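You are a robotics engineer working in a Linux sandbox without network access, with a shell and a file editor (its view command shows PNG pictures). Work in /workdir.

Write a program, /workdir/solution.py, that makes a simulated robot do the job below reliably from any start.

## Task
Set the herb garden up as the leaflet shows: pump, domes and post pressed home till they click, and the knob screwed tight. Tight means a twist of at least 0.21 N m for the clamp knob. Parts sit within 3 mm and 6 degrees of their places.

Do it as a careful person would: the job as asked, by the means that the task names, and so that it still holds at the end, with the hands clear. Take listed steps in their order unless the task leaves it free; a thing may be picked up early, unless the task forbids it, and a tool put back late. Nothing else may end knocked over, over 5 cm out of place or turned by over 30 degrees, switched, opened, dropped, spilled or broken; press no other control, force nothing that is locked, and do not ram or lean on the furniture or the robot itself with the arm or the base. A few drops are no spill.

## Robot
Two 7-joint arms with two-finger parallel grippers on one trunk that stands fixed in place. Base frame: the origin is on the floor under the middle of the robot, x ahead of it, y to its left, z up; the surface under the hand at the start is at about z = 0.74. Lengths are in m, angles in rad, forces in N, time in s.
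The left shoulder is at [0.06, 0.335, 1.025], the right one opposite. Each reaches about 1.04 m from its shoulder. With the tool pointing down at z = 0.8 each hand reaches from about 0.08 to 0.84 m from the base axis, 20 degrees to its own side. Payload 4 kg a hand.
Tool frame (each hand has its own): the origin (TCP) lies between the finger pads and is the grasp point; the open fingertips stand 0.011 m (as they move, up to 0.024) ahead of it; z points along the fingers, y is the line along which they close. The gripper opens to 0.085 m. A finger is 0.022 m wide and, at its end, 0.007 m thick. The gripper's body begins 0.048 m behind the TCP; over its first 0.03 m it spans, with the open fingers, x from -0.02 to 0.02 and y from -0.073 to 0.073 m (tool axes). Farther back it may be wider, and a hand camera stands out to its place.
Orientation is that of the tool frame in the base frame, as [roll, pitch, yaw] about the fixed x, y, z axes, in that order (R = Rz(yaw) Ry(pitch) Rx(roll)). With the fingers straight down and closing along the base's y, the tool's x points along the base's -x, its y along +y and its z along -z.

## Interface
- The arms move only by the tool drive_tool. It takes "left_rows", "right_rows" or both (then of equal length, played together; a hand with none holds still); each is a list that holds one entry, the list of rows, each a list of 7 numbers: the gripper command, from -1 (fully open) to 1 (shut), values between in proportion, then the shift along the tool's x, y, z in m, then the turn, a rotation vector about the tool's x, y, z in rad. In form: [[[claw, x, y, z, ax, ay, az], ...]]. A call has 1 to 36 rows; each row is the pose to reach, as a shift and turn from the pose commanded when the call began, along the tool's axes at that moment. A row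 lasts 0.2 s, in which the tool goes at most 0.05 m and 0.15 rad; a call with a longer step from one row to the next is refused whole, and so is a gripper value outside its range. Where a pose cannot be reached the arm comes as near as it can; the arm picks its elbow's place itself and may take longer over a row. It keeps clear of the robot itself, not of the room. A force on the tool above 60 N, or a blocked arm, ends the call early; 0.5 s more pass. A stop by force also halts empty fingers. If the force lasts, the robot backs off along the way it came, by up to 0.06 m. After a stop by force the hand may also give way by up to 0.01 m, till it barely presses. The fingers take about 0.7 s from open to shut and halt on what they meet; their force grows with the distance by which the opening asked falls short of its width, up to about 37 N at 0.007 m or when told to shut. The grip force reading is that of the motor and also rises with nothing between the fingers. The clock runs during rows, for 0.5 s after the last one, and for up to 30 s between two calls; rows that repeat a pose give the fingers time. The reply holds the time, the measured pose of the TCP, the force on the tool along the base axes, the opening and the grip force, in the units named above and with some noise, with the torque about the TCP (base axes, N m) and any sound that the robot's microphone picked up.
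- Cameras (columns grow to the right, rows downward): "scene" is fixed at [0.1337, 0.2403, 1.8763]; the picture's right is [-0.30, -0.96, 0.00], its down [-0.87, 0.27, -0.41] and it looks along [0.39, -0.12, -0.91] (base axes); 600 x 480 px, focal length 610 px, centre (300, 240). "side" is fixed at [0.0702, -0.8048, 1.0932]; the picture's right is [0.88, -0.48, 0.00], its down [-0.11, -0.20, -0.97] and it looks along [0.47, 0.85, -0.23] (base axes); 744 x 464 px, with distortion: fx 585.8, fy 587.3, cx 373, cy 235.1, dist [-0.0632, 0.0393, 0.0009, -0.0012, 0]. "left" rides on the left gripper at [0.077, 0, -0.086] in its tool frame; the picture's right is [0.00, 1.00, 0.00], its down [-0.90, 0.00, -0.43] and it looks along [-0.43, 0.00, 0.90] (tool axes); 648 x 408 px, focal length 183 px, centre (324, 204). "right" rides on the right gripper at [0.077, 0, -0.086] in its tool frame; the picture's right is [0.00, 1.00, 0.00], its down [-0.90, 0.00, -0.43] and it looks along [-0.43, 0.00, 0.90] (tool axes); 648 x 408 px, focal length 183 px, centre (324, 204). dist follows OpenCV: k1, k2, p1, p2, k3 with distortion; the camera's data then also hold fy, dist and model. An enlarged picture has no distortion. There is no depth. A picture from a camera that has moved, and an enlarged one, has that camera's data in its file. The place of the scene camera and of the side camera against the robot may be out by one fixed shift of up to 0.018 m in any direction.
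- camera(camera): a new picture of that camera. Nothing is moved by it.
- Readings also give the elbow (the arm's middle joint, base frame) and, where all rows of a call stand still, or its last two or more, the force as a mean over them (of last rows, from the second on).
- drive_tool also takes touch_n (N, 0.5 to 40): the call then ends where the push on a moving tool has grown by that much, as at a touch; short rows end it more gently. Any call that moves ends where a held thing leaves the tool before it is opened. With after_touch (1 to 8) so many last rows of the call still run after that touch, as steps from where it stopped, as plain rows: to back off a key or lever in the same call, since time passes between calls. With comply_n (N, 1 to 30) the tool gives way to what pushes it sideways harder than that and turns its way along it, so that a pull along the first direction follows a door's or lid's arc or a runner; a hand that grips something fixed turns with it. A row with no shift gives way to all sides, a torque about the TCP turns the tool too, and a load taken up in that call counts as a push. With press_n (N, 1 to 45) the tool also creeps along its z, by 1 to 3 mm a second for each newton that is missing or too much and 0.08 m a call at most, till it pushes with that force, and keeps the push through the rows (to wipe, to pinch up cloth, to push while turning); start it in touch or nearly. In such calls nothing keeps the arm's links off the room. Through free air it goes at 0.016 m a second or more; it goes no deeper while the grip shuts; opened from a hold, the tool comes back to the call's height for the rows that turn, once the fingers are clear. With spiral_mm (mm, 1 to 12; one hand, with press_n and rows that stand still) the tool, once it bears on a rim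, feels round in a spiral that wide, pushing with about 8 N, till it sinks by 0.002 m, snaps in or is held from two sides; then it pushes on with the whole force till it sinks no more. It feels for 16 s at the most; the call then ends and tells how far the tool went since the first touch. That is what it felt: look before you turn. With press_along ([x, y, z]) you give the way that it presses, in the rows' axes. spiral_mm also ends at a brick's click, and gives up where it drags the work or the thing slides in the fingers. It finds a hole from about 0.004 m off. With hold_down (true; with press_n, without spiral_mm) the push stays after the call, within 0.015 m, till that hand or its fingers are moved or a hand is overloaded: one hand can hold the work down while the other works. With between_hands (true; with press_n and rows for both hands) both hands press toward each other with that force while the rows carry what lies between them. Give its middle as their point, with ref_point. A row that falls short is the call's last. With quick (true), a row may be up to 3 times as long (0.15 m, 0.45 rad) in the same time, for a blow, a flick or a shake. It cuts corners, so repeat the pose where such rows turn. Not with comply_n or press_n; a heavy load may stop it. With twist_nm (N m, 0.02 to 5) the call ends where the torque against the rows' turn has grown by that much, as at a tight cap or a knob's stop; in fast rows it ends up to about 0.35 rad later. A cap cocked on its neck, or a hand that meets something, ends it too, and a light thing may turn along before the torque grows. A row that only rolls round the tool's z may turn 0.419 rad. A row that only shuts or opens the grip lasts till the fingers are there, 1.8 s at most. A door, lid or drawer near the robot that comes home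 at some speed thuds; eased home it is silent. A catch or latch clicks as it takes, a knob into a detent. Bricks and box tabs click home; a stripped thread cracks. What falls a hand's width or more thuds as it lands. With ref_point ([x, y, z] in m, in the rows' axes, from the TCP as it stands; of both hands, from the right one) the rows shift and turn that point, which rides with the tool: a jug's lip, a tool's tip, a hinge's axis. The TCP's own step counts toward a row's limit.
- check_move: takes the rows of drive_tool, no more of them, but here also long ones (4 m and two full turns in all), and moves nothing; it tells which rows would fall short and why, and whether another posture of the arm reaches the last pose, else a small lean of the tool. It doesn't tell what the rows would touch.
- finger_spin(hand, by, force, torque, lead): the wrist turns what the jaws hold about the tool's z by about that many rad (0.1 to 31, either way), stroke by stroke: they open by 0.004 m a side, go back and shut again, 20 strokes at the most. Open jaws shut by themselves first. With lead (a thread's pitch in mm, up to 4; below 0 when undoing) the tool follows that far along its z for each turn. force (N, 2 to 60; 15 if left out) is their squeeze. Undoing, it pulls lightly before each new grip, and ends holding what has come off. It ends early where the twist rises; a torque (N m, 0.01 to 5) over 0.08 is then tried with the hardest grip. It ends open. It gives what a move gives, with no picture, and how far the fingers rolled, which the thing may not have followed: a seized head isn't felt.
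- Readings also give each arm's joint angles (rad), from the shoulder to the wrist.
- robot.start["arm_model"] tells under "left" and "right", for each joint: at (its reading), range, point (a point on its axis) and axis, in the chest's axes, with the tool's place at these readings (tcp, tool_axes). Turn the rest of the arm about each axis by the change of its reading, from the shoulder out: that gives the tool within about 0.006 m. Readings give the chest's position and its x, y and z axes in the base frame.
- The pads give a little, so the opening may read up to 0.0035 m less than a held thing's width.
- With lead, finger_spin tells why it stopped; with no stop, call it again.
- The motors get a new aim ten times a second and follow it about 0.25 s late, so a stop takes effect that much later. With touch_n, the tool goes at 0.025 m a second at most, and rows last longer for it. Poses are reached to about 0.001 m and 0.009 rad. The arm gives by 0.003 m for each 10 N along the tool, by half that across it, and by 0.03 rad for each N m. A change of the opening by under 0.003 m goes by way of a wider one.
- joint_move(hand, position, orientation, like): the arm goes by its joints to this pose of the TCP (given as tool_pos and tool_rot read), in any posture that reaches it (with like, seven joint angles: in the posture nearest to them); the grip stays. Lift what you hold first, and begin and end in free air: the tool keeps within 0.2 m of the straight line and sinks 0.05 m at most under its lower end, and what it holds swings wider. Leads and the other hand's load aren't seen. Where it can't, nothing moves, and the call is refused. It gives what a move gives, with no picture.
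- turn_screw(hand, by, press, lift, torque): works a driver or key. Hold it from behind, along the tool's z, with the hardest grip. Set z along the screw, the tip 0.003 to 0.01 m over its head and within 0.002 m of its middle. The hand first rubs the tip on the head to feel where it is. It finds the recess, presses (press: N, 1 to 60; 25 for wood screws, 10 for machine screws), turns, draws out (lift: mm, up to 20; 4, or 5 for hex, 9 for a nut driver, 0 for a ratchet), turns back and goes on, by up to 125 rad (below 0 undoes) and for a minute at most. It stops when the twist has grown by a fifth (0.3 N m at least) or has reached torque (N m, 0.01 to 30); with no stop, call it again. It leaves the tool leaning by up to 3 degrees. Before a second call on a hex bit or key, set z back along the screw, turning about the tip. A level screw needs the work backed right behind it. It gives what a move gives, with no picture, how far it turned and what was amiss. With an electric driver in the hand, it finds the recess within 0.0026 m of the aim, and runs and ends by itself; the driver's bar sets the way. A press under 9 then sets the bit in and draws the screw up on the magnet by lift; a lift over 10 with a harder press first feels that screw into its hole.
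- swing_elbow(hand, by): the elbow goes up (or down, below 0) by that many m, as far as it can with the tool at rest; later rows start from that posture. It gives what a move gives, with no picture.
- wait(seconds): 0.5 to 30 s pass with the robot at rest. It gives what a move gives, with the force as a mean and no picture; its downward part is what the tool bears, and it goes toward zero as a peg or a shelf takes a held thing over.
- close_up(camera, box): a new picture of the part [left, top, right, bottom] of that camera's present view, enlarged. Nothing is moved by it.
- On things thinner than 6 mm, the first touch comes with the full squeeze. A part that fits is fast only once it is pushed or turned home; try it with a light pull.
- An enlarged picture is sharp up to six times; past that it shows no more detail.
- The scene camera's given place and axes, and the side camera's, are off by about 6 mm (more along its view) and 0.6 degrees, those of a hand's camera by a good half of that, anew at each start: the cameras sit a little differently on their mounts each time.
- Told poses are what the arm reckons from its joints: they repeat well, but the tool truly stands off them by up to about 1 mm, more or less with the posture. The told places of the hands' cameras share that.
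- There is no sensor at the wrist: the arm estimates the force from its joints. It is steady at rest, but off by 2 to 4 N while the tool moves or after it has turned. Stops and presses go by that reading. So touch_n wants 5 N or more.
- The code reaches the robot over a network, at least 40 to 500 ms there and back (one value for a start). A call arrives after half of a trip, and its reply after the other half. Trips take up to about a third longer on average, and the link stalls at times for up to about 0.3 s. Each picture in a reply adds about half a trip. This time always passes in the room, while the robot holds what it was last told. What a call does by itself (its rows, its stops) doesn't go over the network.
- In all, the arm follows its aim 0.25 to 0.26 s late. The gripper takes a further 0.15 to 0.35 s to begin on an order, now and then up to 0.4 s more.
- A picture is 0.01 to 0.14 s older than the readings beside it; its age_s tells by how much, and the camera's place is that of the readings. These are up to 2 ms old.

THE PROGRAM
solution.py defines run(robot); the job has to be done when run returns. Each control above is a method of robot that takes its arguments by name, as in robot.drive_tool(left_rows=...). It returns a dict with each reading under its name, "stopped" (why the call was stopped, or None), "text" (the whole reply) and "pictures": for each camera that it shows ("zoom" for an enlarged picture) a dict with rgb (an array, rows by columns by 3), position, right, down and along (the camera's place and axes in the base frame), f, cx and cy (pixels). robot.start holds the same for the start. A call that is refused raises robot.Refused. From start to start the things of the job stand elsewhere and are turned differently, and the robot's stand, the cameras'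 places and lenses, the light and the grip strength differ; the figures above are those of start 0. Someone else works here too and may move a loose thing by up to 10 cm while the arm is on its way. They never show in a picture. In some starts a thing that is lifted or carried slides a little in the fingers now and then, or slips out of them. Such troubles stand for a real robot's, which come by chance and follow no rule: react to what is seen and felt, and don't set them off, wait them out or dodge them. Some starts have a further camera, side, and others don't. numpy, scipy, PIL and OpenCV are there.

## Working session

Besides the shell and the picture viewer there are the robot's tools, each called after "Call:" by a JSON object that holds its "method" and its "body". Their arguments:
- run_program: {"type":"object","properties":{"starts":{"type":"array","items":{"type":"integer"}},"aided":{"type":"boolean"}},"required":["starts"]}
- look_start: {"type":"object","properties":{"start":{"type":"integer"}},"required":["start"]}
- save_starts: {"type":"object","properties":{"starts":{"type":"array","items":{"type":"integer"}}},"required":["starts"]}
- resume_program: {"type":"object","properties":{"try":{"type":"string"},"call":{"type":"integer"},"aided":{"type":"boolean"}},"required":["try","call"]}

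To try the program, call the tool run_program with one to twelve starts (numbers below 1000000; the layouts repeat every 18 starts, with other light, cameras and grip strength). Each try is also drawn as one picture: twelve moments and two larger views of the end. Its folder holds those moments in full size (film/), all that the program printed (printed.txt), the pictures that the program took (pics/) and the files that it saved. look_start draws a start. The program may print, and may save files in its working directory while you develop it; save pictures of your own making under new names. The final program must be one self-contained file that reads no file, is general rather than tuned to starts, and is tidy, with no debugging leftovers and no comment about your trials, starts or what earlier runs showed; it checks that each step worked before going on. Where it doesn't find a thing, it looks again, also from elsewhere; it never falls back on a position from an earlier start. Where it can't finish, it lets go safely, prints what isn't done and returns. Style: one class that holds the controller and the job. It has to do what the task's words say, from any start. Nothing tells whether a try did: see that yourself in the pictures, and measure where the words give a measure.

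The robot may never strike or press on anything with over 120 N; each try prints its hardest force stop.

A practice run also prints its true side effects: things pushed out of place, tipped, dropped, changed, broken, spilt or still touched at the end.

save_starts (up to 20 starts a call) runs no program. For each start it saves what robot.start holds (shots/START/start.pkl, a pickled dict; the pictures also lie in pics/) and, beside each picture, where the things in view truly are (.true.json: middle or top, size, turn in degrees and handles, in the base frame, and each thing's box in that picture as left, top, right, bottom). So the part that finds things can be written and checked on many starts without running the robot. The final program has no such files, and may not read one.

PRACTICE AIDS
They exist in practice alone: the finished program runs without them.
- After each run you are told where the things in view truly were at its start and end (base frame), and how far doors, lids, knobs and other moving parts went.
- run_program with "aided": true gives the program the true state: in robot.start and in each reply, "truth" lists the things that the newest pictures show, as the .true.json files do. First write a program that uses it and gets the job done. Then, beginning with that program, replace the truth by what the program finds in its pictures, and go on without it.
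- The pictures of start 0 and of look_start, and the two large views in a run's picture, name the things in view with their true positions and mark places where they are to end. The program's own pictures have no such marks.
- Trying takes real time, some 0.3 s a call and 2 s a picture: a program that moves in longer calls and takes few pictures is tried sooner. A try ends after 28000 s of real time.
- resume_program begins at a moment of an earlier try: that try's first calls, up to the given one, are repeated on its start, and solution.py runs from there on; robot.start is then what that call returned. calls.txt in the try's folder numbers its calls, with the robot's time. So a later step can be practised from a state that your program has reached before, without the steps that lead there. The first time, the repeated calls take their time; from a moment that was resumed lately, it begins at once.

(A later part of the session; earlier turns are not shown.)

```bash
cd /workdir && cat devtail.py; cat tools/sum.py; cat tools/lg.sh; sh tools/lg.sh 029_start51 360 475 190
```

```text
# ======================= dev logging =======================
_DROPS = {}; _SHARE = (0.0, 0.4); _SEED = 0; _TORQUE = 0  #CONFIG
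import sys, time, functools, pickle
np.set_printoptions(precision=3, suppress=True, linewidth=200)
_G = {'truth': [], 'n': 0, 'pics': {}}
def _p(f): return '[%.1f %.1f %.1f|y%.1f l%.1f]' % (*(f[:3, 3] / MM), np.degrees(yaw_of(f)), np.degrees(np.arccos(np.clip(f[2, 2], -1, 1))))
def _d(f): return '(%.1f %.1f %.1f|%.1f %.1f %.1f)' % (*(f[:3, 3] / MM), *np.degrees(turn_of(f)))
def _true(name, body, f):
    if name == 'tank': body = TANK
    c = carry(f, body.middle); L = [t for t in _G['truth'] if t['name'].split()[-1] == name]
    if not L: return ''
    t = min(L, key=lambda t: norm(c - t['centre'])); e = (c - t['centre']) / MM; k = KINDS[name].symmetry if name in KINDS else 4
    return ' ERR(%.1f %.1f %.1f%s tilt%s)' % (*e, ' y%.1f' % np.degrees(wrap((yaw_of(f) - np.radians(t['yaw'])) * k) / k) if k < ROUND else '', t['tilt'])
class _R:
    def __init__(s, r): s._r = r; s.start = r.start; s.Refused = r.Refused
    def __getattr__(s, n):
        def f(**kw):
            g = _G['g']
            if n == 'drive_tool' and g.load and _G.get('drop') and 'touch_n' not in kw and len(kw.get(g.load.hand + '_rows', [[]])[0]) > 5:
                _G['drop'] -= 1
                if not _G['drop']:
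                    rows = kw[g.load.hand + '_rows'][0]; k = int(_RND.uniform(*_SHARE) * len(rows)); print('  INJECT', g.load.part.kind.name, k, len(rows))
                    op = 1 - 2 * (g.load.grip.width + 0.012) / WIDEST
                    s._r.drive_tool(**{g.load.hand + '_rows': [rows[:k] + [[op] + r[1:] for r in (rows[k:k + 4] + rows[-1:] * 4)[:4]]]}); _G['n'] += 1
                    for _ in range(2): s._r.drive_tool(**{g.load.hand + '_rows': [[[op] + [0] * 6]]}); _G['n'] += 1
                    kw = {g.load.hand + '_rows': [[[1] + [0] * 6]]}
            r = getattr(s._r, n)(**kw); _G['n'] += 1
            if r.get('pictures'): _G['truth'] = r.get('truth', []); _G['pic'] = _G['n']; g = _G['g']; _G['pics'][_G['n']] = dict(truth=_G['truth'], camera=kw['camera'], mounts=dict(g.mounts), things=[(t.kind.name, t.frame) for t in g.things], widths={h: g.width(h) for h in SIDES}, hold=g.load and g.load.hold, built=[(b.kind.name, b.seat) for b in g.built])
            if 'time' in r: _G['t'] = r['time']
            if n not in ('camera', 'close_up', 'wait'):
                h = kw.get('hand') or [k[:-5] for k in kw if k.endswith('_rows')][0]
                x = [l.replace('the force on the tool changed by as much as was asked', 'TOUCH').split('; the commanded')[0][:250] for l in r['text'].split('\n') if not l.startswith(('left_', 'right_', 'time', 'chest')) and 'joints allow' not in l]
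                print('      #%d t%.1f %s %s' % (_G['n'], r['time'], h[0], n[:5]), len(kw.get(h + '_rows', [[]])[0]), kw.get('touch_n', 'SPIRAL' if 'spiral_mm' in kw else ''), r[h + '_tool_pos'], 'F', r[h + '_contact_force'], 'w', r[h + '_grip_width'], *(['T', r[h + '_wrist_torque']] if n == 'finger_spin' else []), 'q', np.round(r[h + '_joint angles'], 1), *x)
            return r
        return f
def _wrap(name, before=None, after=None):
    fn = getattr(Gardener, name)
    def g(self, *a, **k):
        c = before(self, *a) if before else None
        r = fn(self, *a, **k)
        if after: after(self, r, c, *a)
        return r
    setattr(Gardener, name, g)
_names = {id(v): k for k, v in list(globals().items()) if isinstance(v, Record) and hasattr(v, 'solids')}
_ml = Gardener.measure_load
def _measure_load(s, view):
    _G['quiet'] = 1; _G['scores'] = []; h = s.load.hold; _ml(s, view); _G['quiet'] = 0; k = s.load.part.kind
    print('   load', k.name, 'pic', _G.get('pic'), '%.2f/%.2f' % (_G['scores'][0], max(_G['scores'][1:])), _d(inv(h) @ s.load.hold), _true(k.name, k.body, view.tool @ s.load.hold))
Gardener.measure_load = _measure_load
_fit, _settle, _search, _bt, _sm = fit, settle, search, best_transfer, solve_mount
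def fit(views, body, frame, *a, **k):
    r = _fit(views, body, frame, *a, **k); n = _names.get(id(body), 'tank').lower(); _G.setdefault('scores', []).append(r[1])
    if not _G.get('quiet') and n != 'shut_fingers': print('   fit', n, 'pic', _G.get('pic'), '%.2f' % r[1], _d(inv(frame) @ r[0]), _true(n, body, r[0]))
    return r
def settle(view, kind, frame, *a, **k):
    q = _G.get('quiet'); _G['quiet'] = 1; r = _settle(view, kind, frame, *a, **k); _G['quiet'] = q
    if not q: print('   settle', kind.name, 'pic', _G.get('pic'), '%.2f' % r[1], 'col %.2f %.2f' % colour_share(view, kind, r[0]), _d(inv(frame) @ r[0]), _true(kind.name, kind.body, r[0]))
    return r
def search(view, kind, *a, **k):
    t = time.process_time(); _G['quiet'] = 1; r = _search(view, kind, *a, **k); _G['quiet'] = 0
    print('   search', kind.name, 'x%d' % len(view), 'pic', _G.get('pic'), *['%.2f%s%s' % (s, _p(f), _true(kind.name, kind.body, f) if _G['g'].first_place is not None else '') for f, s in r], '%.1fs' % (time.process_time() - t)); return r
def best_transfer(part, *a):
    t = time.process_time(); r = _bt(part, *a)
    if r:
        g = part.frame @ r.grasp; e = r.target @ inv(r.hold)
        print('  PLAN', part.kind.name, _p(part.frame), r.hand, 'grip', r.grip.point / MM, 'head %.0f>%.0f tilt %.0f>%.0f' % tuple(np.degrees([heading_of(g), heading_of(e), np.arcsin(g[2, 0]), np.arcsin(e[2, 0])])), 'to', _p(r.target), 'cost %.1f %.1fs' % (r.cost, time.process_time() - t), '#%d' % _G['n'])
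    else: print('  PLAN', part.kind.name, _p(part.frame), 'NONE')
    return r
def solve_mount(*a):
    r = _sm(*a); print('  MOUNT', _d(r[0]), 'err %.2f' % (r[2] * 1000)); return r
_wrap('push_home', None, lambda s, r, c, step, goal, *a: print('  PUSH', step.kind.name, r, 'click', s.clicked, 'off', _d(inv(goal @ s.load.hold) @ s.tool(s.load.hand) @ s.load.hold), '#%d t%.0f' % (_G['n'], _G['t'])))
_wrap('take', None, lambda s, r, c, t: print('  TAKE', r, 'w %.1f' % (s.width(t.hand) / MM)))
def _scene(s, r, c):
    if s.first_place is not None:
        print('  TRUTH', s.missing(), *[(t['name'].split()[-1], t['centre'], t['tilt'], t['foot_top_z'][0]) for t in _G['truth'] if t['name'].split()[-1] in s.missing() or t['tilt'] > 4 and 'leaf' not in t['name']])
_wrap('scene_picture', None, _scene)
def _lift(s, t):
    n = t.part.kind.name
    if _DROPS.get(n, 0) > 0 and stands(t.part.frame) and _G.get('dropped') != len(s.built): _DROPS[n] -= 1; _G["drop"] = 2; _G["dropped"] = len(s.built)
    else: _G["drop"] = 0
_wrap('lift', _lift)
_wrap('measure_hood', None, lambda s, r, c: print('  HOOD %.1f' % -np.degrees(r[1])))
def _attempt(move, *a):
    import traceback
    try: move(*a)
    except Exception as e:
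        print('Setback:', e)
        if not isinstance(e, RuntimeError): print(traceback.format_exc())
Gardener.attempt = staticmethod(_attempt)
def _torque(g):
    step = g.built[-1]; knob, grip = g.tank.frame @ step.seat, step.kind.grips[0]; hand = g.nearer_hand(knob[:3, 3]); x, y, _ = knob[:3, 3] - SHOULDERS[hand]
    grasp = inv(knob) @ tool_pose(knob[:3, 3] + fingertip(grip.width) * UP, np.arctan2(y, x)); g.openings[hand] = grip.width + WIDER_TO_TAKE
    g.travel(hand, raised(knob @ grasp, 0.035)); knob, _ = settle([g.look(hand, carry(knob, KNOB.corners), margin=30)], step.kind, raised(knob, -6 * MM), 6 * MM)
    g.feel(hand, raised(knob @ grasp, 5 * MM), 12); g.grip(hand, 0); out = []
    for k in range(16):
        g.look(hand); r = g.robot.wait(seconds=0.6); T = {t['name'].split()[-1]: t['yaw'] for t in _G['truth']}
        out.append('%.2f/%s/%s' % (r[hand + '_wrist_torque'][2], T.get('knob'), T.get('hood')))
        if abs(r[hand + '_wrist_torque'][2]) > 0.5: break
        g.drive(hand, [g.aim(hand) @ pose(turn=(0, 0, 0.012))] * 2)
    print('TORQUE grip', r[hand + '_grip_force'], *out); g.let_go(hand, grip.width + WIDER_TO_TAKE, 0.03)
def run(robot):
    global _RND; _RND = np.random.default_rng(int(robot.start['left_tool_pos'][0] * 1e4) + _SEED)
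    out = sys.stdout; sys.stdout = open('log.txt', 'w', buffering=1)
    g = _G['g'] = Gardener(_R(robot))
    try:
        g.run()
        if _TORQUE and g.tight: _attempt(_torque, g)
    finally: pickle.dump(_G['pics'], open('dev.pkl', 'wb')); print('END left', [s.kind.name for s in g.to_do], 'tight', g.tight, 'cpu %.0f' % time.process_time()); sys.stdout = out
import sys,re,glob
V=int(sys.argv[2]) if len(sys.argv)>2 else 14
for r in sorted(glob.glob(f'/workdir/runs/{sys.argv[1]}'+('' if 'start' in sys.argv[1] else '*')),key=lambda r:int(r.split('start')[1])):
    print('==',r.split('/')[-1],end=' '); out=[]; t0=p0=None; last=''; n=0; sp=0; inj=0; plan=''
    for l in open(r+'/log.txt'):
        l=l.strip()
        if l.startswith('#'):
            last=l; n+=' 7 [' in l or ' 10 [' in l; sp+='SPIRAL' in l
            if 'limit' in l or 'reach' in l or 'blocked' in l: out.append('\n  '+re.sub(r' (q|F) \[[^]]*\]','',l)[:200]+'\n')
        m=re.match(r'#(\d+) t([\d.]+).*?(\[.*?\])',last)
        if l.startswith('PLAN') and 'NONE' not in l: plan=re.match(r'PLAN (\w+) .*? l(\d+).*tilt (\S+) to \[\S+ \S+ (\d+).*l(\d+)',l)
        if l.startswith('TAKE'):
            t0=float(m[2]); p0=eval(m[3]); n=sp=0
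            if 'False' in l: out.append('?')
            elif plan[1]=='tank': out.append('pull')
            elif int(plan[2])>8 or int(plan[4])<745: out.append('(%s l%s>%s t%s)'%(plan[1],plan[2],plan[5],plan[3]))
        if l.startswith('PUSH'): w=l.split(); out.append(w[1][:2].upper()+('' if w[2]=='True' else '-FAIL#'+m[1])+(f'*{n}' if n>1 else '')+'@'*sp); n=sp=0
        if l.startswith('PLAN') and 'NONE' in l: out.append('none:'+l.split()[1])
        if l.startswith('HOOD'): out.append('yaw'+l[5:])
        if l.startswith('INJECT'): inj=1
        if l.startswith('Setback'):
            x=' dt %.1f d %s'%(float(m[2])-t0,[round((a-b)*1000) for a,b in zip(eval(m[3]),p0)]) if 'slipped' in l and not inj else ''
            out.append(f'\n  #{m[1]} '+l[9:].replace('slipped out of the fingers','DROP' if inj else 'SLIP').replace('the ','').replace('fingers did not get hold of','miss')[:90]+x); inj=0
        if l.startswith('TRUTH'):
            for a in re.findall(r"\('(\w+)', \[(.*?)\], (\d+), ([\d.]+)\)",l):
                if int(a[2])>4: out.append('<%s %s l%s>'%(a[0],a[1].replace('0.','').replace(',',''),a[2]))
        if l.startswith('search') and ' x3 ' in l:
            a=re.match(r'search (.*) x3 pic (\d+) (?:(\S+)\[.*?l(\d+).*?\](?: ERR\((\S+) (\S+) (\S+))?)?',l)
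            out.append('{%s@%s %s'%(a[1][:3],a[2],a[3])+(' l%s e%.0f}'%(a[4],sum(float(x or 0)**2 for x in a.groups()[4:])**.5) if a[3] else '}'))
        if l.startswith(('END','Trace')): out.append(l[:150].replace("'",''))
    L=' '.join(out).split('\n'); print('\n'.join(x[:420] for x in (L if len(L)<=V else L[:V-1]+['  ...']+L[-1:])))
#!/bin/sh
# lg.sh run from to
awk -v a=$2 -v b=$3 '{if (match($0,/^      #[0-9]+/)) n=substr($0,8,RLENGTH-7)+0} n>=a && n<=b' /workdir/runs/$1/log.txt | sed -e 's/ q \[[^]]*\]//; s/^ *//; s/, /,/g; s/stopped in row/stop/; s/ ([a-z]* hand)//; s/ drive//' | cut -c1-${4:-170}
#360 t876.8 l 14 8 [0.6703,0.2148,0.9953] F [-2.1,1.2,-1.3] w 0.0319 stop 8: TOUCH
#361 t878.1 l 3  [0.6697,0.2143,0.9961] F [0.6,1.2,-6.3] w 0.0319
#362 t880.2 l 14 8 [0.6703,0.2151,0.9952] F [-1.5,3.5,0.0] w 0.0319 stop 7: TOUCH
#363 t881.5 l 3  [0.67,0.214,0.9969] F [-2.6,4.6,-2.2] w 0.0319
#364 t883.4 l 15 8 [0.6705,0.2152,0.9959] F [-0.7,0.8,-0.9] w 0.0319 stop 6: TOUCH
#365 t884.9 l 3  [0.6701,0.216,0.9995] F [0.4,0.1,-1.1] w 0.0319
#366 t887.3 l 16 8 [0.6695,0.2154,0.9943] F [-1.2,-2.2,-0.3] w 0.0319 stop 8: TOUCH
#367 t888.6 l 3  [0.6696,0.2156,0.9955] F [0.5,1.8,-5.9] w 0.0319
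#368 t891.1 l 14 8 [0.6701,0.215,0.9941] F [0.8,1.2,-3.3] w 0.0319 stop 9: TOUCH
#369 t892.4 l 3  [0.6706,0.215,0.9952] F [-2.1,1.0,-5.6] w 0.0319
#370 t894.5 l 13 8 [0.6707,0.2149,0.9954] F [-3.6,2.8,-4.0] w 0.0319 stop 7: TOUCH
#371 t895.9 l 3  [0.6696,0.2155,0.998] F [0.6,1.3,-2.0] w 0.0319
#372 t898.1 l 15 8 [0.6692,0.2155,0.9941] F [0.1,-1.1,1.8] w 0.0319 stop 8: TOUCH
#373 t899.4 l 3  [0.6702,0.2151,0.995] F [-3.0,2.9,-3.9] w 0.0319
#374 t901.5 l 13 8 [0.6705,0.2148,0.9945] F [-0.5,0.4,-1.0] w 0.0319 stop 7: TOUCH
#375 t902.8 l 3  [0.6706,0.2155,0.9955] F [-1.1,-1.0,-6.1] w 0.0319
#376 t905.2 l 14 8 [0.6703,0.2155,0.9952] F [-0.8,-2.4,-2.9] w 0.0319 stop 9: TOUCH
PUSH hood False click False off (0.3 0.9 13.4|-0.1 -0.6 0.0) #376 t905
#377 t906.5 l 3  [0.6708,0.2166,1.0323] F [-0.2,-0.6,-1.7] w 0.0319
#378 t909.2 l 5  [0.5943,0.2141,1.031] F [1.7,-0.5,-0.7] w 0.0319
load hood pic 379 0.62/0.65 (-0.2 -0.5 -2.0|3.2 -0.2 -0.1)  ERR(-0.8 0.8 1.3 y-0.5 tilt3)
settle tank pic 380 0.78 col 1.00 0.22 (0.3 -0.3 -0.0|0.0 0.0 -0.2)  ERR(-0.0 -0.3 -0.0 y0.4 tilt0)
fit post pic 380 0.76 (-0.0 1.3 0.0|0.0 0.0 0.0)  ERR(1.1 1.4 -0.9 y-0.6 tilt0)
#381 t912.8 l 6  [0.6713,0.2152,1.0318] F [1.1,0.6,-1.1] w 0.0319
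#382 t915.3 l 9 8 [0.6714,0.2162,1.0059] F [0.0,-1.0,-0.1] w 0.0319
#383 t918.6 l 20 7 [0.6706,0.216,0.9931] F [0.6,0.7,-0.8] w 0.0319 stop 13: TOUCH
#384 t919.9 l 3  [0.6707,0.2165,0.9939] F [-0.6,-1.3,-6.6] w 0.0319
#385 t922.0 l 12 8 [0.6707,0.2164,0.9941] F [-4.1,0.6,-1.9] w 0.0319 stop 7: TOUCH
#386 t923.4 l 3  [0.6709,0.2163,0.9943] F [-3.2,0.1,-6.6] w 0.0319
#387 t925.5 l 13 8 [0.6708,0.2162,0.9941] F [-3.5,-1.2,-0.3] w 0.0319 stop 7: TOUCH
#388 t926.8 l 3  [0.671,0.2162,0.9944] F [-3.7,0.4,-4.8] w 0.0319
#389 t928.8 l 13 8 [0.671,0.2161,0.9946] F [-3.9,-0.3,-0.7] w 0.0319 stop 6: TOUCH
#390 t930.1 l 3  [0.6719,0.2166,0.995] F [-5.0,-0.7,-3.8] w 0.0319
#391 t932.2 l 13 8 [0.6718,0.2166,0.995] F [-2.6,-0.5,-0.1] w 0.0319 stop 7: TOUCH
#392 t933.5 l 3  [0.672,0.2171,0.997] F [1.1,0.3,-2.3] w 0.0319
#393 t935.8 l 15 8 [0.6708,0.217,0.9926] F [1.3,1.4,0.5] w 0.0319 stop 8: TOUCH
#394 t937.1 l 3  [0.6721,0.2169,0.9934] F [-2.5,0.8,-3.4] w 0.0319
#395 t939.2 l 12 8 [0.6723,0.2167,0.9934] F [-2.1,3.2,-0.8] w 0.0319 stop 7: TOUCH
#396 t940.5 l 3  [0.6713,0.2172,0.9944] F [3.0,1.3,-6.5] w 0.0319
#397 t942.7 l 13 8 [0.6712,0.2169,0.9931] F [1.0,1.0,-2.5] w 0.0319 stop 8: TOUCH
#398 t944.0 l 3  [0.6709,0.2162,0.9944] F [3.3,1.5,-5.9] w 0.0319
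#399 t946.5 l 13 8 [0.6708,0.2169,0.9938] F [1.7,1.9,-1.4] w 0.0319 stop 9: TOUCH
#400 t947.8 l 3  [0.6715,0.2165,0.9949] F [-1.8,3.2,-3.9] w 0.0319
#401 t949.9 l 13 8 [0.6724,0.2165,0.9944] F [-2.1,2.4,0.1] w 0.0319 stop 6: TOUCH
#402 t951.2 l 3  [0.6707,0.2155,0.9955] F [4.1,1.0,-3.5] w 0.0319
#403 t953.8 l 14 8 [0.6704,0.2171,0.9932] F [3.0,0.1,-3.5] w 0.0319 stop 10: TOUCH
#404 t955.1 l 3  [0.6704,0.2154,0.9948] F [2.4,2.4,-4.9] w 0.0319
#405 t957.0 l 13 8 [0.6718,0.2172,0.9933] F [-1.2,2.6,1.0] w 0.0319 stop 6: TOUCH
#406 t958.3 l 3  [0.6714,0.2181,0.9944] F [-1.4,-1.4,-6.0] w 0.0319
#407 t960.9 l 13 8 [0.6719,0.2177,0.9939] F [-0.6,-0.2,-1.4] w 0.0319 stop 9: TOUCH
PUSH hood False click False off (0.2 1.5 12.0|-0.1 -0.1 0.0) #407 t961
#408 t962.2 l 3  [0.6705,0.217,1.0318] F [0.4,-0.7,-1.7] w 0.0319
#409 t965.0 l 6  [0.6705,0.3213,1.0323] F [1.3,-0.7,-0.1] w 0.0319
load hood pic 410 0.66/0.65 (-0.2 0.0 0.3|0.7 0.8 0.3)  ERR(-1.1 -0.0 2.4 y-0.2 tilt6)
settle tank pic 411 0.85 col 1.00 0.62 (-0.2 1.5 0.0|0.0 0.0 -0.2)  ERR(0.5 0.1 -0.0 y0.2 tilt0)
fit post pic 411 0.75 (-0.4 -0.6 0.0|0.0 0.0 -0.0)  ERR(-0.3 -0.8 -0.9 y-0.8 tilt0)
#412 t968.6 l 7  [0.6709,0.2162,1.0318] F [0.3,0.2,-1.5] w 0.0319
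#413 t971.1 l 9 8 [0.6711,0.2171,1.0069] F [-1.5,1.4,4.0] w 0.0319
#414 t974.1 l 21 7 [0.6714,0.2179,0.995] F [1.6,-0.5,0.0] w 0.0319 stop 12: TOUCH
#415 t975.4 l 3  [0.6704,0.2168,0.9962] F [2.4,1.4,-5.9] w 0.0319
#416 t977.9 l 15 8 [0.6708,0.2178,0.9946] F [-0.3,2.5,-2.6] w 0.0319 stop 9: TOUCH
#417 t979.2 l 3  [0.6707,0.2163,0.9958] F [-0.6,3.6,-5.1] w 0.0319
#418 t981.2 l 15 8 [0.6714,0.2179,0.9953] F [0.5,2.8,-0.9] w 0.0319 stop 6: TOUCH
#419 t982.5 l 3  [0.6697,0.2146,0.9973] F [1.1,3.1,-2.1] w 0.0319
#420 t984.6 l 16 8 [0.671,0.2176,0.995] F [-1.1,0.7,-1.8] w 0.0319 stop 7: TOUCH
#421 t985.9 l 3  [0.6714,0.2178,0.9962] F [-1.7,1.9,-5.2] w 0.0319
#422 t988.4 l 15 8 [0.6715,0.2176,0.9956] F [-0.9,0.7,-1.6] w 0.0319 stop 8: TOUCH
#423 t989.7 l 3  [0.6702,0.2168,0.9969] F [3.0,2.0,-4.6] w 0.0319
#424 t992.2 l 15 8 [0.6709,0.2176,0.9947] F [-0.7,2.2,-2.4] w 0.0319 stop 9: TOUCH
#425 t993.5 l 3  [0.6703,0.2152,0.9968] F [-1.6,4.5,-3.8] w 0.0319
#426 t995.4 l 15 8 [0.6716,0.2173,0.9952] F [-1.1,0.1,-0.3] w 0.0319 stop 6: TOUCH
#427 t996.8 l 3  [0.671,0.2182,0.9963] F [1.2,-1.2,-5.4] w 0.0319
#428 t999.3 l 15 8 [0.6708,0.2179,0.9943] F [1.4,-1.3,-1.6] w 0.0319 stop 9: TOUCH
#429 t1000.6 l 3  [0.67,0.2158,0.9959] F [1.6,3.2,-5.0] w 0.0319
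#430 t1003.2 l 15 8 [0.6709,0.2171,0.9936] F [-0.2,2.4,-2.5] w 0.0319 stop 9: TOUCH
#431 t1004.6 l 3  [0.6711,0.217,0.9954] F [-2.5,3.0,-5.0] w 0.0319
#432 t1006.5 l 14 8 [0.6716,0.2173,0.9949] F [-0.7,3.1,-3.6] w 0.0319 stop 6: TOUCH
#433 t1007.8 l 3  [0.6698,0.2156,0.9966] F [1.3,2.1,-4.6] w 0.0319
#434 t1010.0 l 15 8 [0.6703,0.2177,0.9952] F [2.5,1.8,-1.2] w 0.0319 stop 7: TOUCH
#435 t1011.4 l 3  [0.6698,0.214,0.998] F [-0.4,4.4,-2.2] w 0.0319
#436 t1014.0 l 16 8 [0.6716,0.2167,0.9942] F [-0.1,1.4,-3.1] w 0.0319 stop 9: TOUCH
#437 t1015.3 l 3  [0.6714,0.218,0.9965] F [-2.6,-2.5,-7.0] w 0.0319
#438 t1017.3 l 15 8 [0.6715,0.2179,0.9962] F [-1.9,-0.8,-1.6] w 0.0319 stop 7: TOUCH
PUSH hood False click False off (-0.0 1.5 15.1|-0.3 0.1 -0.1) #438 t1017
#439 t1018.6 l 3  [0.6708,0.2174,1.0306] F [1.1,0.6,0.4] w 0.0319
#440 t1021.4 l 6  [0.6712,0.3221,1.0318] F [0.8,0.6,-0.2] w 0.0319
load hood pic 441 0.64/0.64 (-0.1 0.1 0.0|0.5 0.0 0.1)  ERR(-1.3 0.4 2.4 y0.1 tilt6)
settle tank pic 442 0.86 col 1.00 0.62 (0.4 -0.7 0.0|0.0 0.0 -0.2)  ERR(-0.4 -0.7 -0.0 y0.0 tilt0)
fit post pic 442 0.73 (-0.4 -0.5 0.0|0.0 0.0 0.0)  ERR(0.0 -0.6 -0.9 y-1.0 tilt0)
#443 t1025.3 l 8  [0.6713,0.2162,1.0306] F [0.9,0.6,-1.0] w 0.0319
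#444 t1027.8 l 9 8 [0.6719,0.216,1.0072] F [0.1,-1.0,4.8] w 0.0319
#445 t1029.7 l 22 7 [0.6717,0.2159,1.007] F [-0.4,-1.5,-0.2] w 0.0319 stop 6: TOUCH
#446 t1031.0 l 3  [0.6714,0.2159,1.0098] F [-1.4,0.0,-1.5] w 0.0319
#447 t1033.0 l 24 8 [0.6713,0.2162,1.0072] F [2.3,-0.5,-0.3] w 0.0319 stop 7: TOUCH
#448 t1034.4 l 3  [0.6699,0.2162,1.0099] F [1.6,-0.4,-1.0] w 0.0319
#449 t1036.7 l 24 8 [0.6711,0.2163,1.0076] F [-0.4,0.4,0.9] w 0.0319 stop 8: TOUCH
#450 t1038.0 l 3  [0.6708,0.2148,1.0094] F [0.4,1.2,-1.4] w 0.0319
#451 t1040.1 l 24 8 [0.6712,0.2148,1.0076] F [-0.6,-1.2,-0.2] w 0.0319 stop 7: TOUCH
#452 t1041.4 l 3  [0.6716,0.2171,1.0107] F [-0.1,-1.0,-1.6] w 0.0319
#453 t1043.5 l 24 8 [0.6719,0.2168,1.0076] F [-0.3,0.9,1.8] w 0.0319 stop 7: TOUCH
#454 t1044.8 l 3  [0.6698,0.2151,1.0104] F [0.2,0.7,-1.9] w 0.0319
#455 t1046.7 l 24 8 [0.6693,0.2155,1.0073] F [0.3,-0.2,2.7] w 0.0319 stop 6: TOUCH
#456 t1048.1 l 3  [0.6727,0.2144,1.0105] F [-0.9,-0.8,0.5] w 0.0319
#457 t1050.3 l 24 8 [0.673,0.2148,1.007] F [-0.5,0.5,-0.2] w 0.0319 stop 7: TOUCH
#458 t1051.8 l 3  [0.6707,0.2179,1.0101] F [1.2,-0.9,-1.5] w 0.0319
#459 t1055.0 l 24 8 [0.6707,0.2179,0.9974] F [-0.8,1.6,1.4] w 0.0319 stop 12: TOUCH
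#460 t1056.3 l 3  [0.6709,0.2161,1.001] F [0.2,4.2,-1.7] w 0.0319
#461 t1058.9 l 18 8 [0.6712,0.2171,0.995] F [0.2,0.8,-2.4] w 0.0319 stop 9: TOUCH
#462 t1060.2 l 3  [0.6727,0.218,0.9971] F [-3.4,1.8,-5.4] w 0.0319
#463 t1062.1 l 16 8 [0.6727,0.2179,0.997] F [-1.6,2.1,-1.6] w 0.0319 stop 6: TOUCH
#464 t1063.4 l 3  [0.6717,0.217,1.0003] F [0.9,4.8,-1.9] w 0.0319
#465 t1066.3 l 18 8 [0.6715,0.2177,0.9943] F [0.5,-0.3,-0.4] w 0.0319 stop 10: TOUCH
#466 t1067.6 l 3  [0.6715,0.2163,0.996] F [-1.9,3.4,-4.0] w 0.0319
#467 t1069.6 l 15 8 [0.6726,0.2177,0.9953] F [-1.1,0.8,-1.3] w 0.0319 stop 6: TOUCH
#468 t1070.9 l 3  [0.6727,0.2181,0.9962] F [-0.7,1.2,-6.5] w 0.0319
#469 t1073.0 l 15 8 [0.6725,0.2178,0.9956] F [-1.1,-0.8,-1.5] w 0.0319 stop 7: TOUCH
PUSH hood False click False off (0.4 2.4 14.7|0.0 -0.0 0.1) #469 t1073
#470 t1074.4 l 3  [0.671,0.2152,1.0306] F [-0.2,-0.2,-1.4] w 0.0319
Setback: the hood does not go onto its seat
#471 t1082.8 l 24  [0.374,0.1013,0.8413] F [0.6,-0.4,-0.8] w 0.0319
load hood pic 472 0.62/0.63 (-0.1 0.0 0.1|0.4 -0.2 -0.1)  ERR(-0.8 -1.3 2.7 y-0.5 tilt7)
#473 t1085.1 l 3  [0.3743,0.101,0.8007] F [1.6,-1.2,0.2] w 0.0319
#474 t1089.2 l 21 7 [0.3744,0.101,0.7736] F [-1.1,0.1,-0.5] w 0.0319 stop 17: TOUCH
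#475 t1090.7 l 1  [0.3745,0.1012,0.7736] F [-1.1,-0.7,-0.6] w 0.0499
```

```bash
cd /workdir && sh tools/lg.sh 029_start51 290 362 190 | grep -v "^#3[45][0-9] .* l 3  " | head -120
```

```text
#291 t716.6 l 2  [0.6743,0.247,1.0488] F [-0.7,-0.4,-0.5] w 0.0201
#292 t721.0 l 18 8 [0.6741,0.2464,0.9964] F [0.3,-0.2,-1.0] w 0.0201
#293 t727.9 l 31 7 [0.674,0.2465,0.9589] F [0.0,0.4,1.0] w 0.0201 stop 31: TOUCH
#294 t729.9 l 6 14 [0.6736,0.2466,0.9577] F [-0.7,-0.1,-0.6] w 0.0201 heard: snap stop 6: TOUCH
PUSH post True click True off (0.1 0.4 0.7|0.2 -0.2 -0.2) #294 t730
#295 t731.3 l 1  [0.6742,0.246,0.9576] F [-1.1,0.7,-0.3] w 0.0301
#296 t732.4 l 2  [0.6743,0.246,0.9578] F [-0.5,0.9,-1.0] w 0.0301
#297 t734.5 l 7  [0.6745,0.2461,1.0511] F [0.3,0.4,-2.3] w 0.0301
PLAN hood [659.4 469.3 740.0|y-88.4 l0.0] left grip [ 0. 37. 10.] head 2>69 tilt 0>0 to [657.3 182.7 955.0|y-21.2 l0.0] cost 0.4 0.1s #297
#298 t738.3 l 14  [0.6954,0.4705,0.8403] F [-0.2,-0.5,-1.6] w 0.0499
settle hood pic 299 0.75 col 0.92 0.93 (0.3 1.5 0.0|0.0 0.0 0.3)  ERR(2.1 -0.9 -0.0 y-0.1 tilt0)
#300 t739.6 l 1  [0.6975,0.4705,0.83] F [-0.3,-1.1,0.0] w 0.0499
#301 t742.9 l 12 12 [0.6972,0.4703,0.77] F [0.0,0.9,-0.3] w 0.0499
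#302 t744.1 l 3 12 [0.6975,0.4705,0.7655] F [0.7,-0.3,-1.2] w 0.0499
#303 t745.6 l 1  [0.6974,0.4704,0.7653] F [1.1,-0.2,-1.0] w 0.0319
#304 t746.8 l 2  [0.6974,0.4704,0.7653] F [0.3,-0.2,-1.5] w 0.0319
TAKE True w 31.9
#305 t748.7 l 6  [0.6971,0.4702,0.8402] F [1.2,-0.9,-3.0] w 0.0319
INJECT hood 7 18
#309 t755.6 l 1  [0.6932,0.3604,1.0301] F [0.7,-0.1,-1.1] w 0.0
Setback: the hood slipped out of the fingers
#310 t760.6 l 21  [0.2,0.5999,1.0997] F [1.5,0.0,-0.1] w 0.0
TRUTH {'hood': 1} ('hood',[0.872,0.454,0.768],20,0.74)
settle knob pic 315 0.64 col 0.96 1.00 (0.0 0.0 0.0|0.0 0.0 0.0)  ERR(0.8 0.1 0.0 tilt0)
settle tank pic 315 0.68 col 1.00 1.00 (0.9 1.9 0.0|0.0 0.0 0.1)  ERR(2.4 1.1 -0.0 y-0.1 tilt0)
search hood x1 pic 315 0.51[859.9 484.7 740.0|y-136.0 l0.0] ERR(8.9 9.0 -18.0 y0.0 tilt20) 1.4s
search hood x1 pic 315 0.54[852.2 478.0 761.6|y44.0 l90.0] ERR(-12.8 16.8 23.8 y180.0 tilt20) 0.49[835.1 471.5 773.8|y-135.9 l0.0] ERR(-15.9 -4.2 15.8 y0.1 tilt20) 0.48[902.9 528.7 761.6|y-1
#316 t771.1 l 17  [0.6201,0.5008,1.0502] F [0.9,-0.4,-0.7] w 0.0853
#318 t775.6 l 17  [0.6316,0.432,1.0505] F [1.6,0.7,0.2] w 0.0853
#320 t780.0 l 17  [0.6437,0.3632,1.0498] F [-0.3,0.4,-0.5] w 0.0853
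search hood x3 pic 321 0.90[855.6 470.2 746.8|y-136.1 l22.0] ERR(0.4 -1.3 -0.6 y-0.1 tilt20) 12.2s
PLAN hood [855.6 470.2 746.8|y-136.1 l22.0] left grip [ 0. 37. 10.] head 134>-90 tilt -50>-28 to [380.0 129.8 740.0|y-0.0 l0.0] cost 6.9 0.5s #321
#322 t801.2 l 36  [0.8554,0.456,0.9738] F [-2.0,0.5,-0.3] w 0.0505
#323 t802.7 l 4  [0.867,0.458,0.8574] F [0.2,-0.6,-1.7] w 0.0505
settle hood pic 324 0.88 col 0.89 0.80 (-0.1 -0.1 0.1|-0.0 -0.0 -0.0)  ERR(0.4 -1.1 -0.6 y-0.1 tilt20)
#325 t804.2 l 1  [0.8676,0.4582,0.8495] F [-1.2,1.3,0.1] w 0.0505
#326 t807.5 l 13 12 [0.8668,0.4579,0.7881] F [-0.2,-1.8,-0.3] w 0.0505
#327 t808.8 l 3 12 [0.8675,0.4587,0.7839] F [0.4,1.3,0.0] w 0.0505
#328 t810.8 l 1  [0.867,0.4585,0.7838] F [1.3,1.3,-0.5] w 0.0319
#329 t812.0 l 2  [0.867,0.4585,0.7838] F [1.8,1.9,-0.9] w 0.0319
TAKE True w 31.9
#330 t813.9 l 6  [0.867,0.4585,0.8578] F [1.0,1.6,-2.3] w 0.0319
#331 t822.2 l 36  [0.4262,0.1727,1.0375] F [3.2,0.1,-0.6] w 0.0319
#332 t825.3 l 12  [0.3794,0.1601,0.842] F [2.9,-0.7,0.8] w 0.0319
load hood pic 333 0.58/0.59 (-0.0 -0.7 -1.0|1.0 0.2 0.1)  ERR(-0.5 -0.7 -1.1 y0.1 tilt1)
#334 t827.4 l 3  [0.3795,0.1604,0.8023] F [1.6,-0.8,0.1] w 0.0319
#335 t832.3 l 21 7 [0.3799,0.1608,0.7689] F [0.7,0.9,0.4] w 0.0319 stop 21: TOUCH
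#336 t833.6 l 1  [0.38,0.1603,0.7689] F [1.0,0.9,-0.5] w 0.0499
#337 t834.8 l 2  [0.38,0.1604,0.7689] F [1.2,0.7,0.1] w 0.0499
#338 t836.7 l 6  [0.3801,0.1603,0.8433] F [-0.1,1.1,-0.4] w 0.0499
PLAN hood [380.0 129.8 740.0|y-0.0 l0.0] left grip [ 0. 37. 10.] head -90>-111 tilt -12>-12 to [658.9 184.1 955.0|y-21.1 l0.0] cost 0.5 0.1s #338
#339 t838.5 l 5  [0.3803,0.163,0.8418] F [0.6,1.4,-0.4] w 0.0499
settle hood pic 340 0.84 col 0.89 1.00 (-0.3 1.0 -0.0|0.0 0.0 -0.3)  ERR(-0.1 -1.0 -0.0 y-0.3 tilt0)
#341 t839.8 l 1  [0.3797,0.164,0.8317] F [0.0,1.0,-0.4] w 0.0499
#342 t843.1 l 12 12 [0.3801,0.1645,0.7715] F [1.3,0.5,2.0] w 0.0499
#343 t844.5 l 3 12 [0.3792,0.164,0.767] F [0.4,-0.1,-1.9] w 0.0499
#344 t846.0 l 1  [0.3794,0.1641,0.7672] F [-0.9,-0.3,-1.4] w 0.0319
#345 t847.1 l 2  [0.3794,0.1641,0.7672] F [-0.8,-0.5,-1.9] w 0.0319
TAKE True w 31.9
#346 t849.0 l 6  [0.3796,0.1638,0.8426] F [-1.0,0.0,-3.9] w 0.0319
#347 t853.4 l 15  [0.5659,0.2152,1.0317] F [-0.1,0.6,-2.4] w 0.0319
load hood pic 348 0.54/0.64 (-0.3 4.0 -3.7|7.1 -0.2 -0.2)  ERR(0.3 1.6 -0.1 y-0.5 tilt0)
settle tank pic 349 0.79 col 1.00 0.35 (-1.3 -1.5 -0.0|0.0 0.0 -0.3)  ERR(0.8 0.1 -0.0 y-0.3 tilt0)
fit post pic 349 0.73 (0.1 1.0 -0.0|0.0 0.0 -0.0)  ERR(0.7 0.6 -0.9 y-0.3 tilt0)
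#350 t856.8 l 7  [0.6699,0.2149,1.0321] F [-1.6,-0.1,-2.4] w 0.0319
#351 t859.4 l 9 8 [0.6701,0.2149,1.0061] F [0.5,-0.4,-0.4] w 0.0319
#352 t862.2 l 21 7 [0.6697,0.2153,0.9957] F [-1.8,1.8,1.1] w 0.0319 stop 11: TOUCH
#354 t865.7 l 16 8 [0.6696,0.2153,0.9961] F [-2.5,0.5,-0.2] w 0.0319 stop 7: TOUCH
#356 t869.7 l 15 8 [0.6696,0.2151,0.9947] F [-0.8,3.1,-3.9] w 0.0319 stop 10: TOUCH
#358 t873.2 l 14 8 [0.6698,0.2147,0.995] F [-0.7,3.7,-1.8] w 0.0319 stop 8: TOUCH
#360 t876.8 l 14 8 [0.6703,0.2148,0.9953] F [-2.1,1.2,-1.3] w 0.0319 stop 8: TOUCH
#361 t878.1 l 3  [0.6697,0.2143,0.9961] F [0.6,1.2,-6.3] w 0.0319
#362 t880.2 l 14 8 [0.6703,0.2151,0.9952] F [-1.5,3.5,0.0] w 0.0319 stop 7: TOUCH
```

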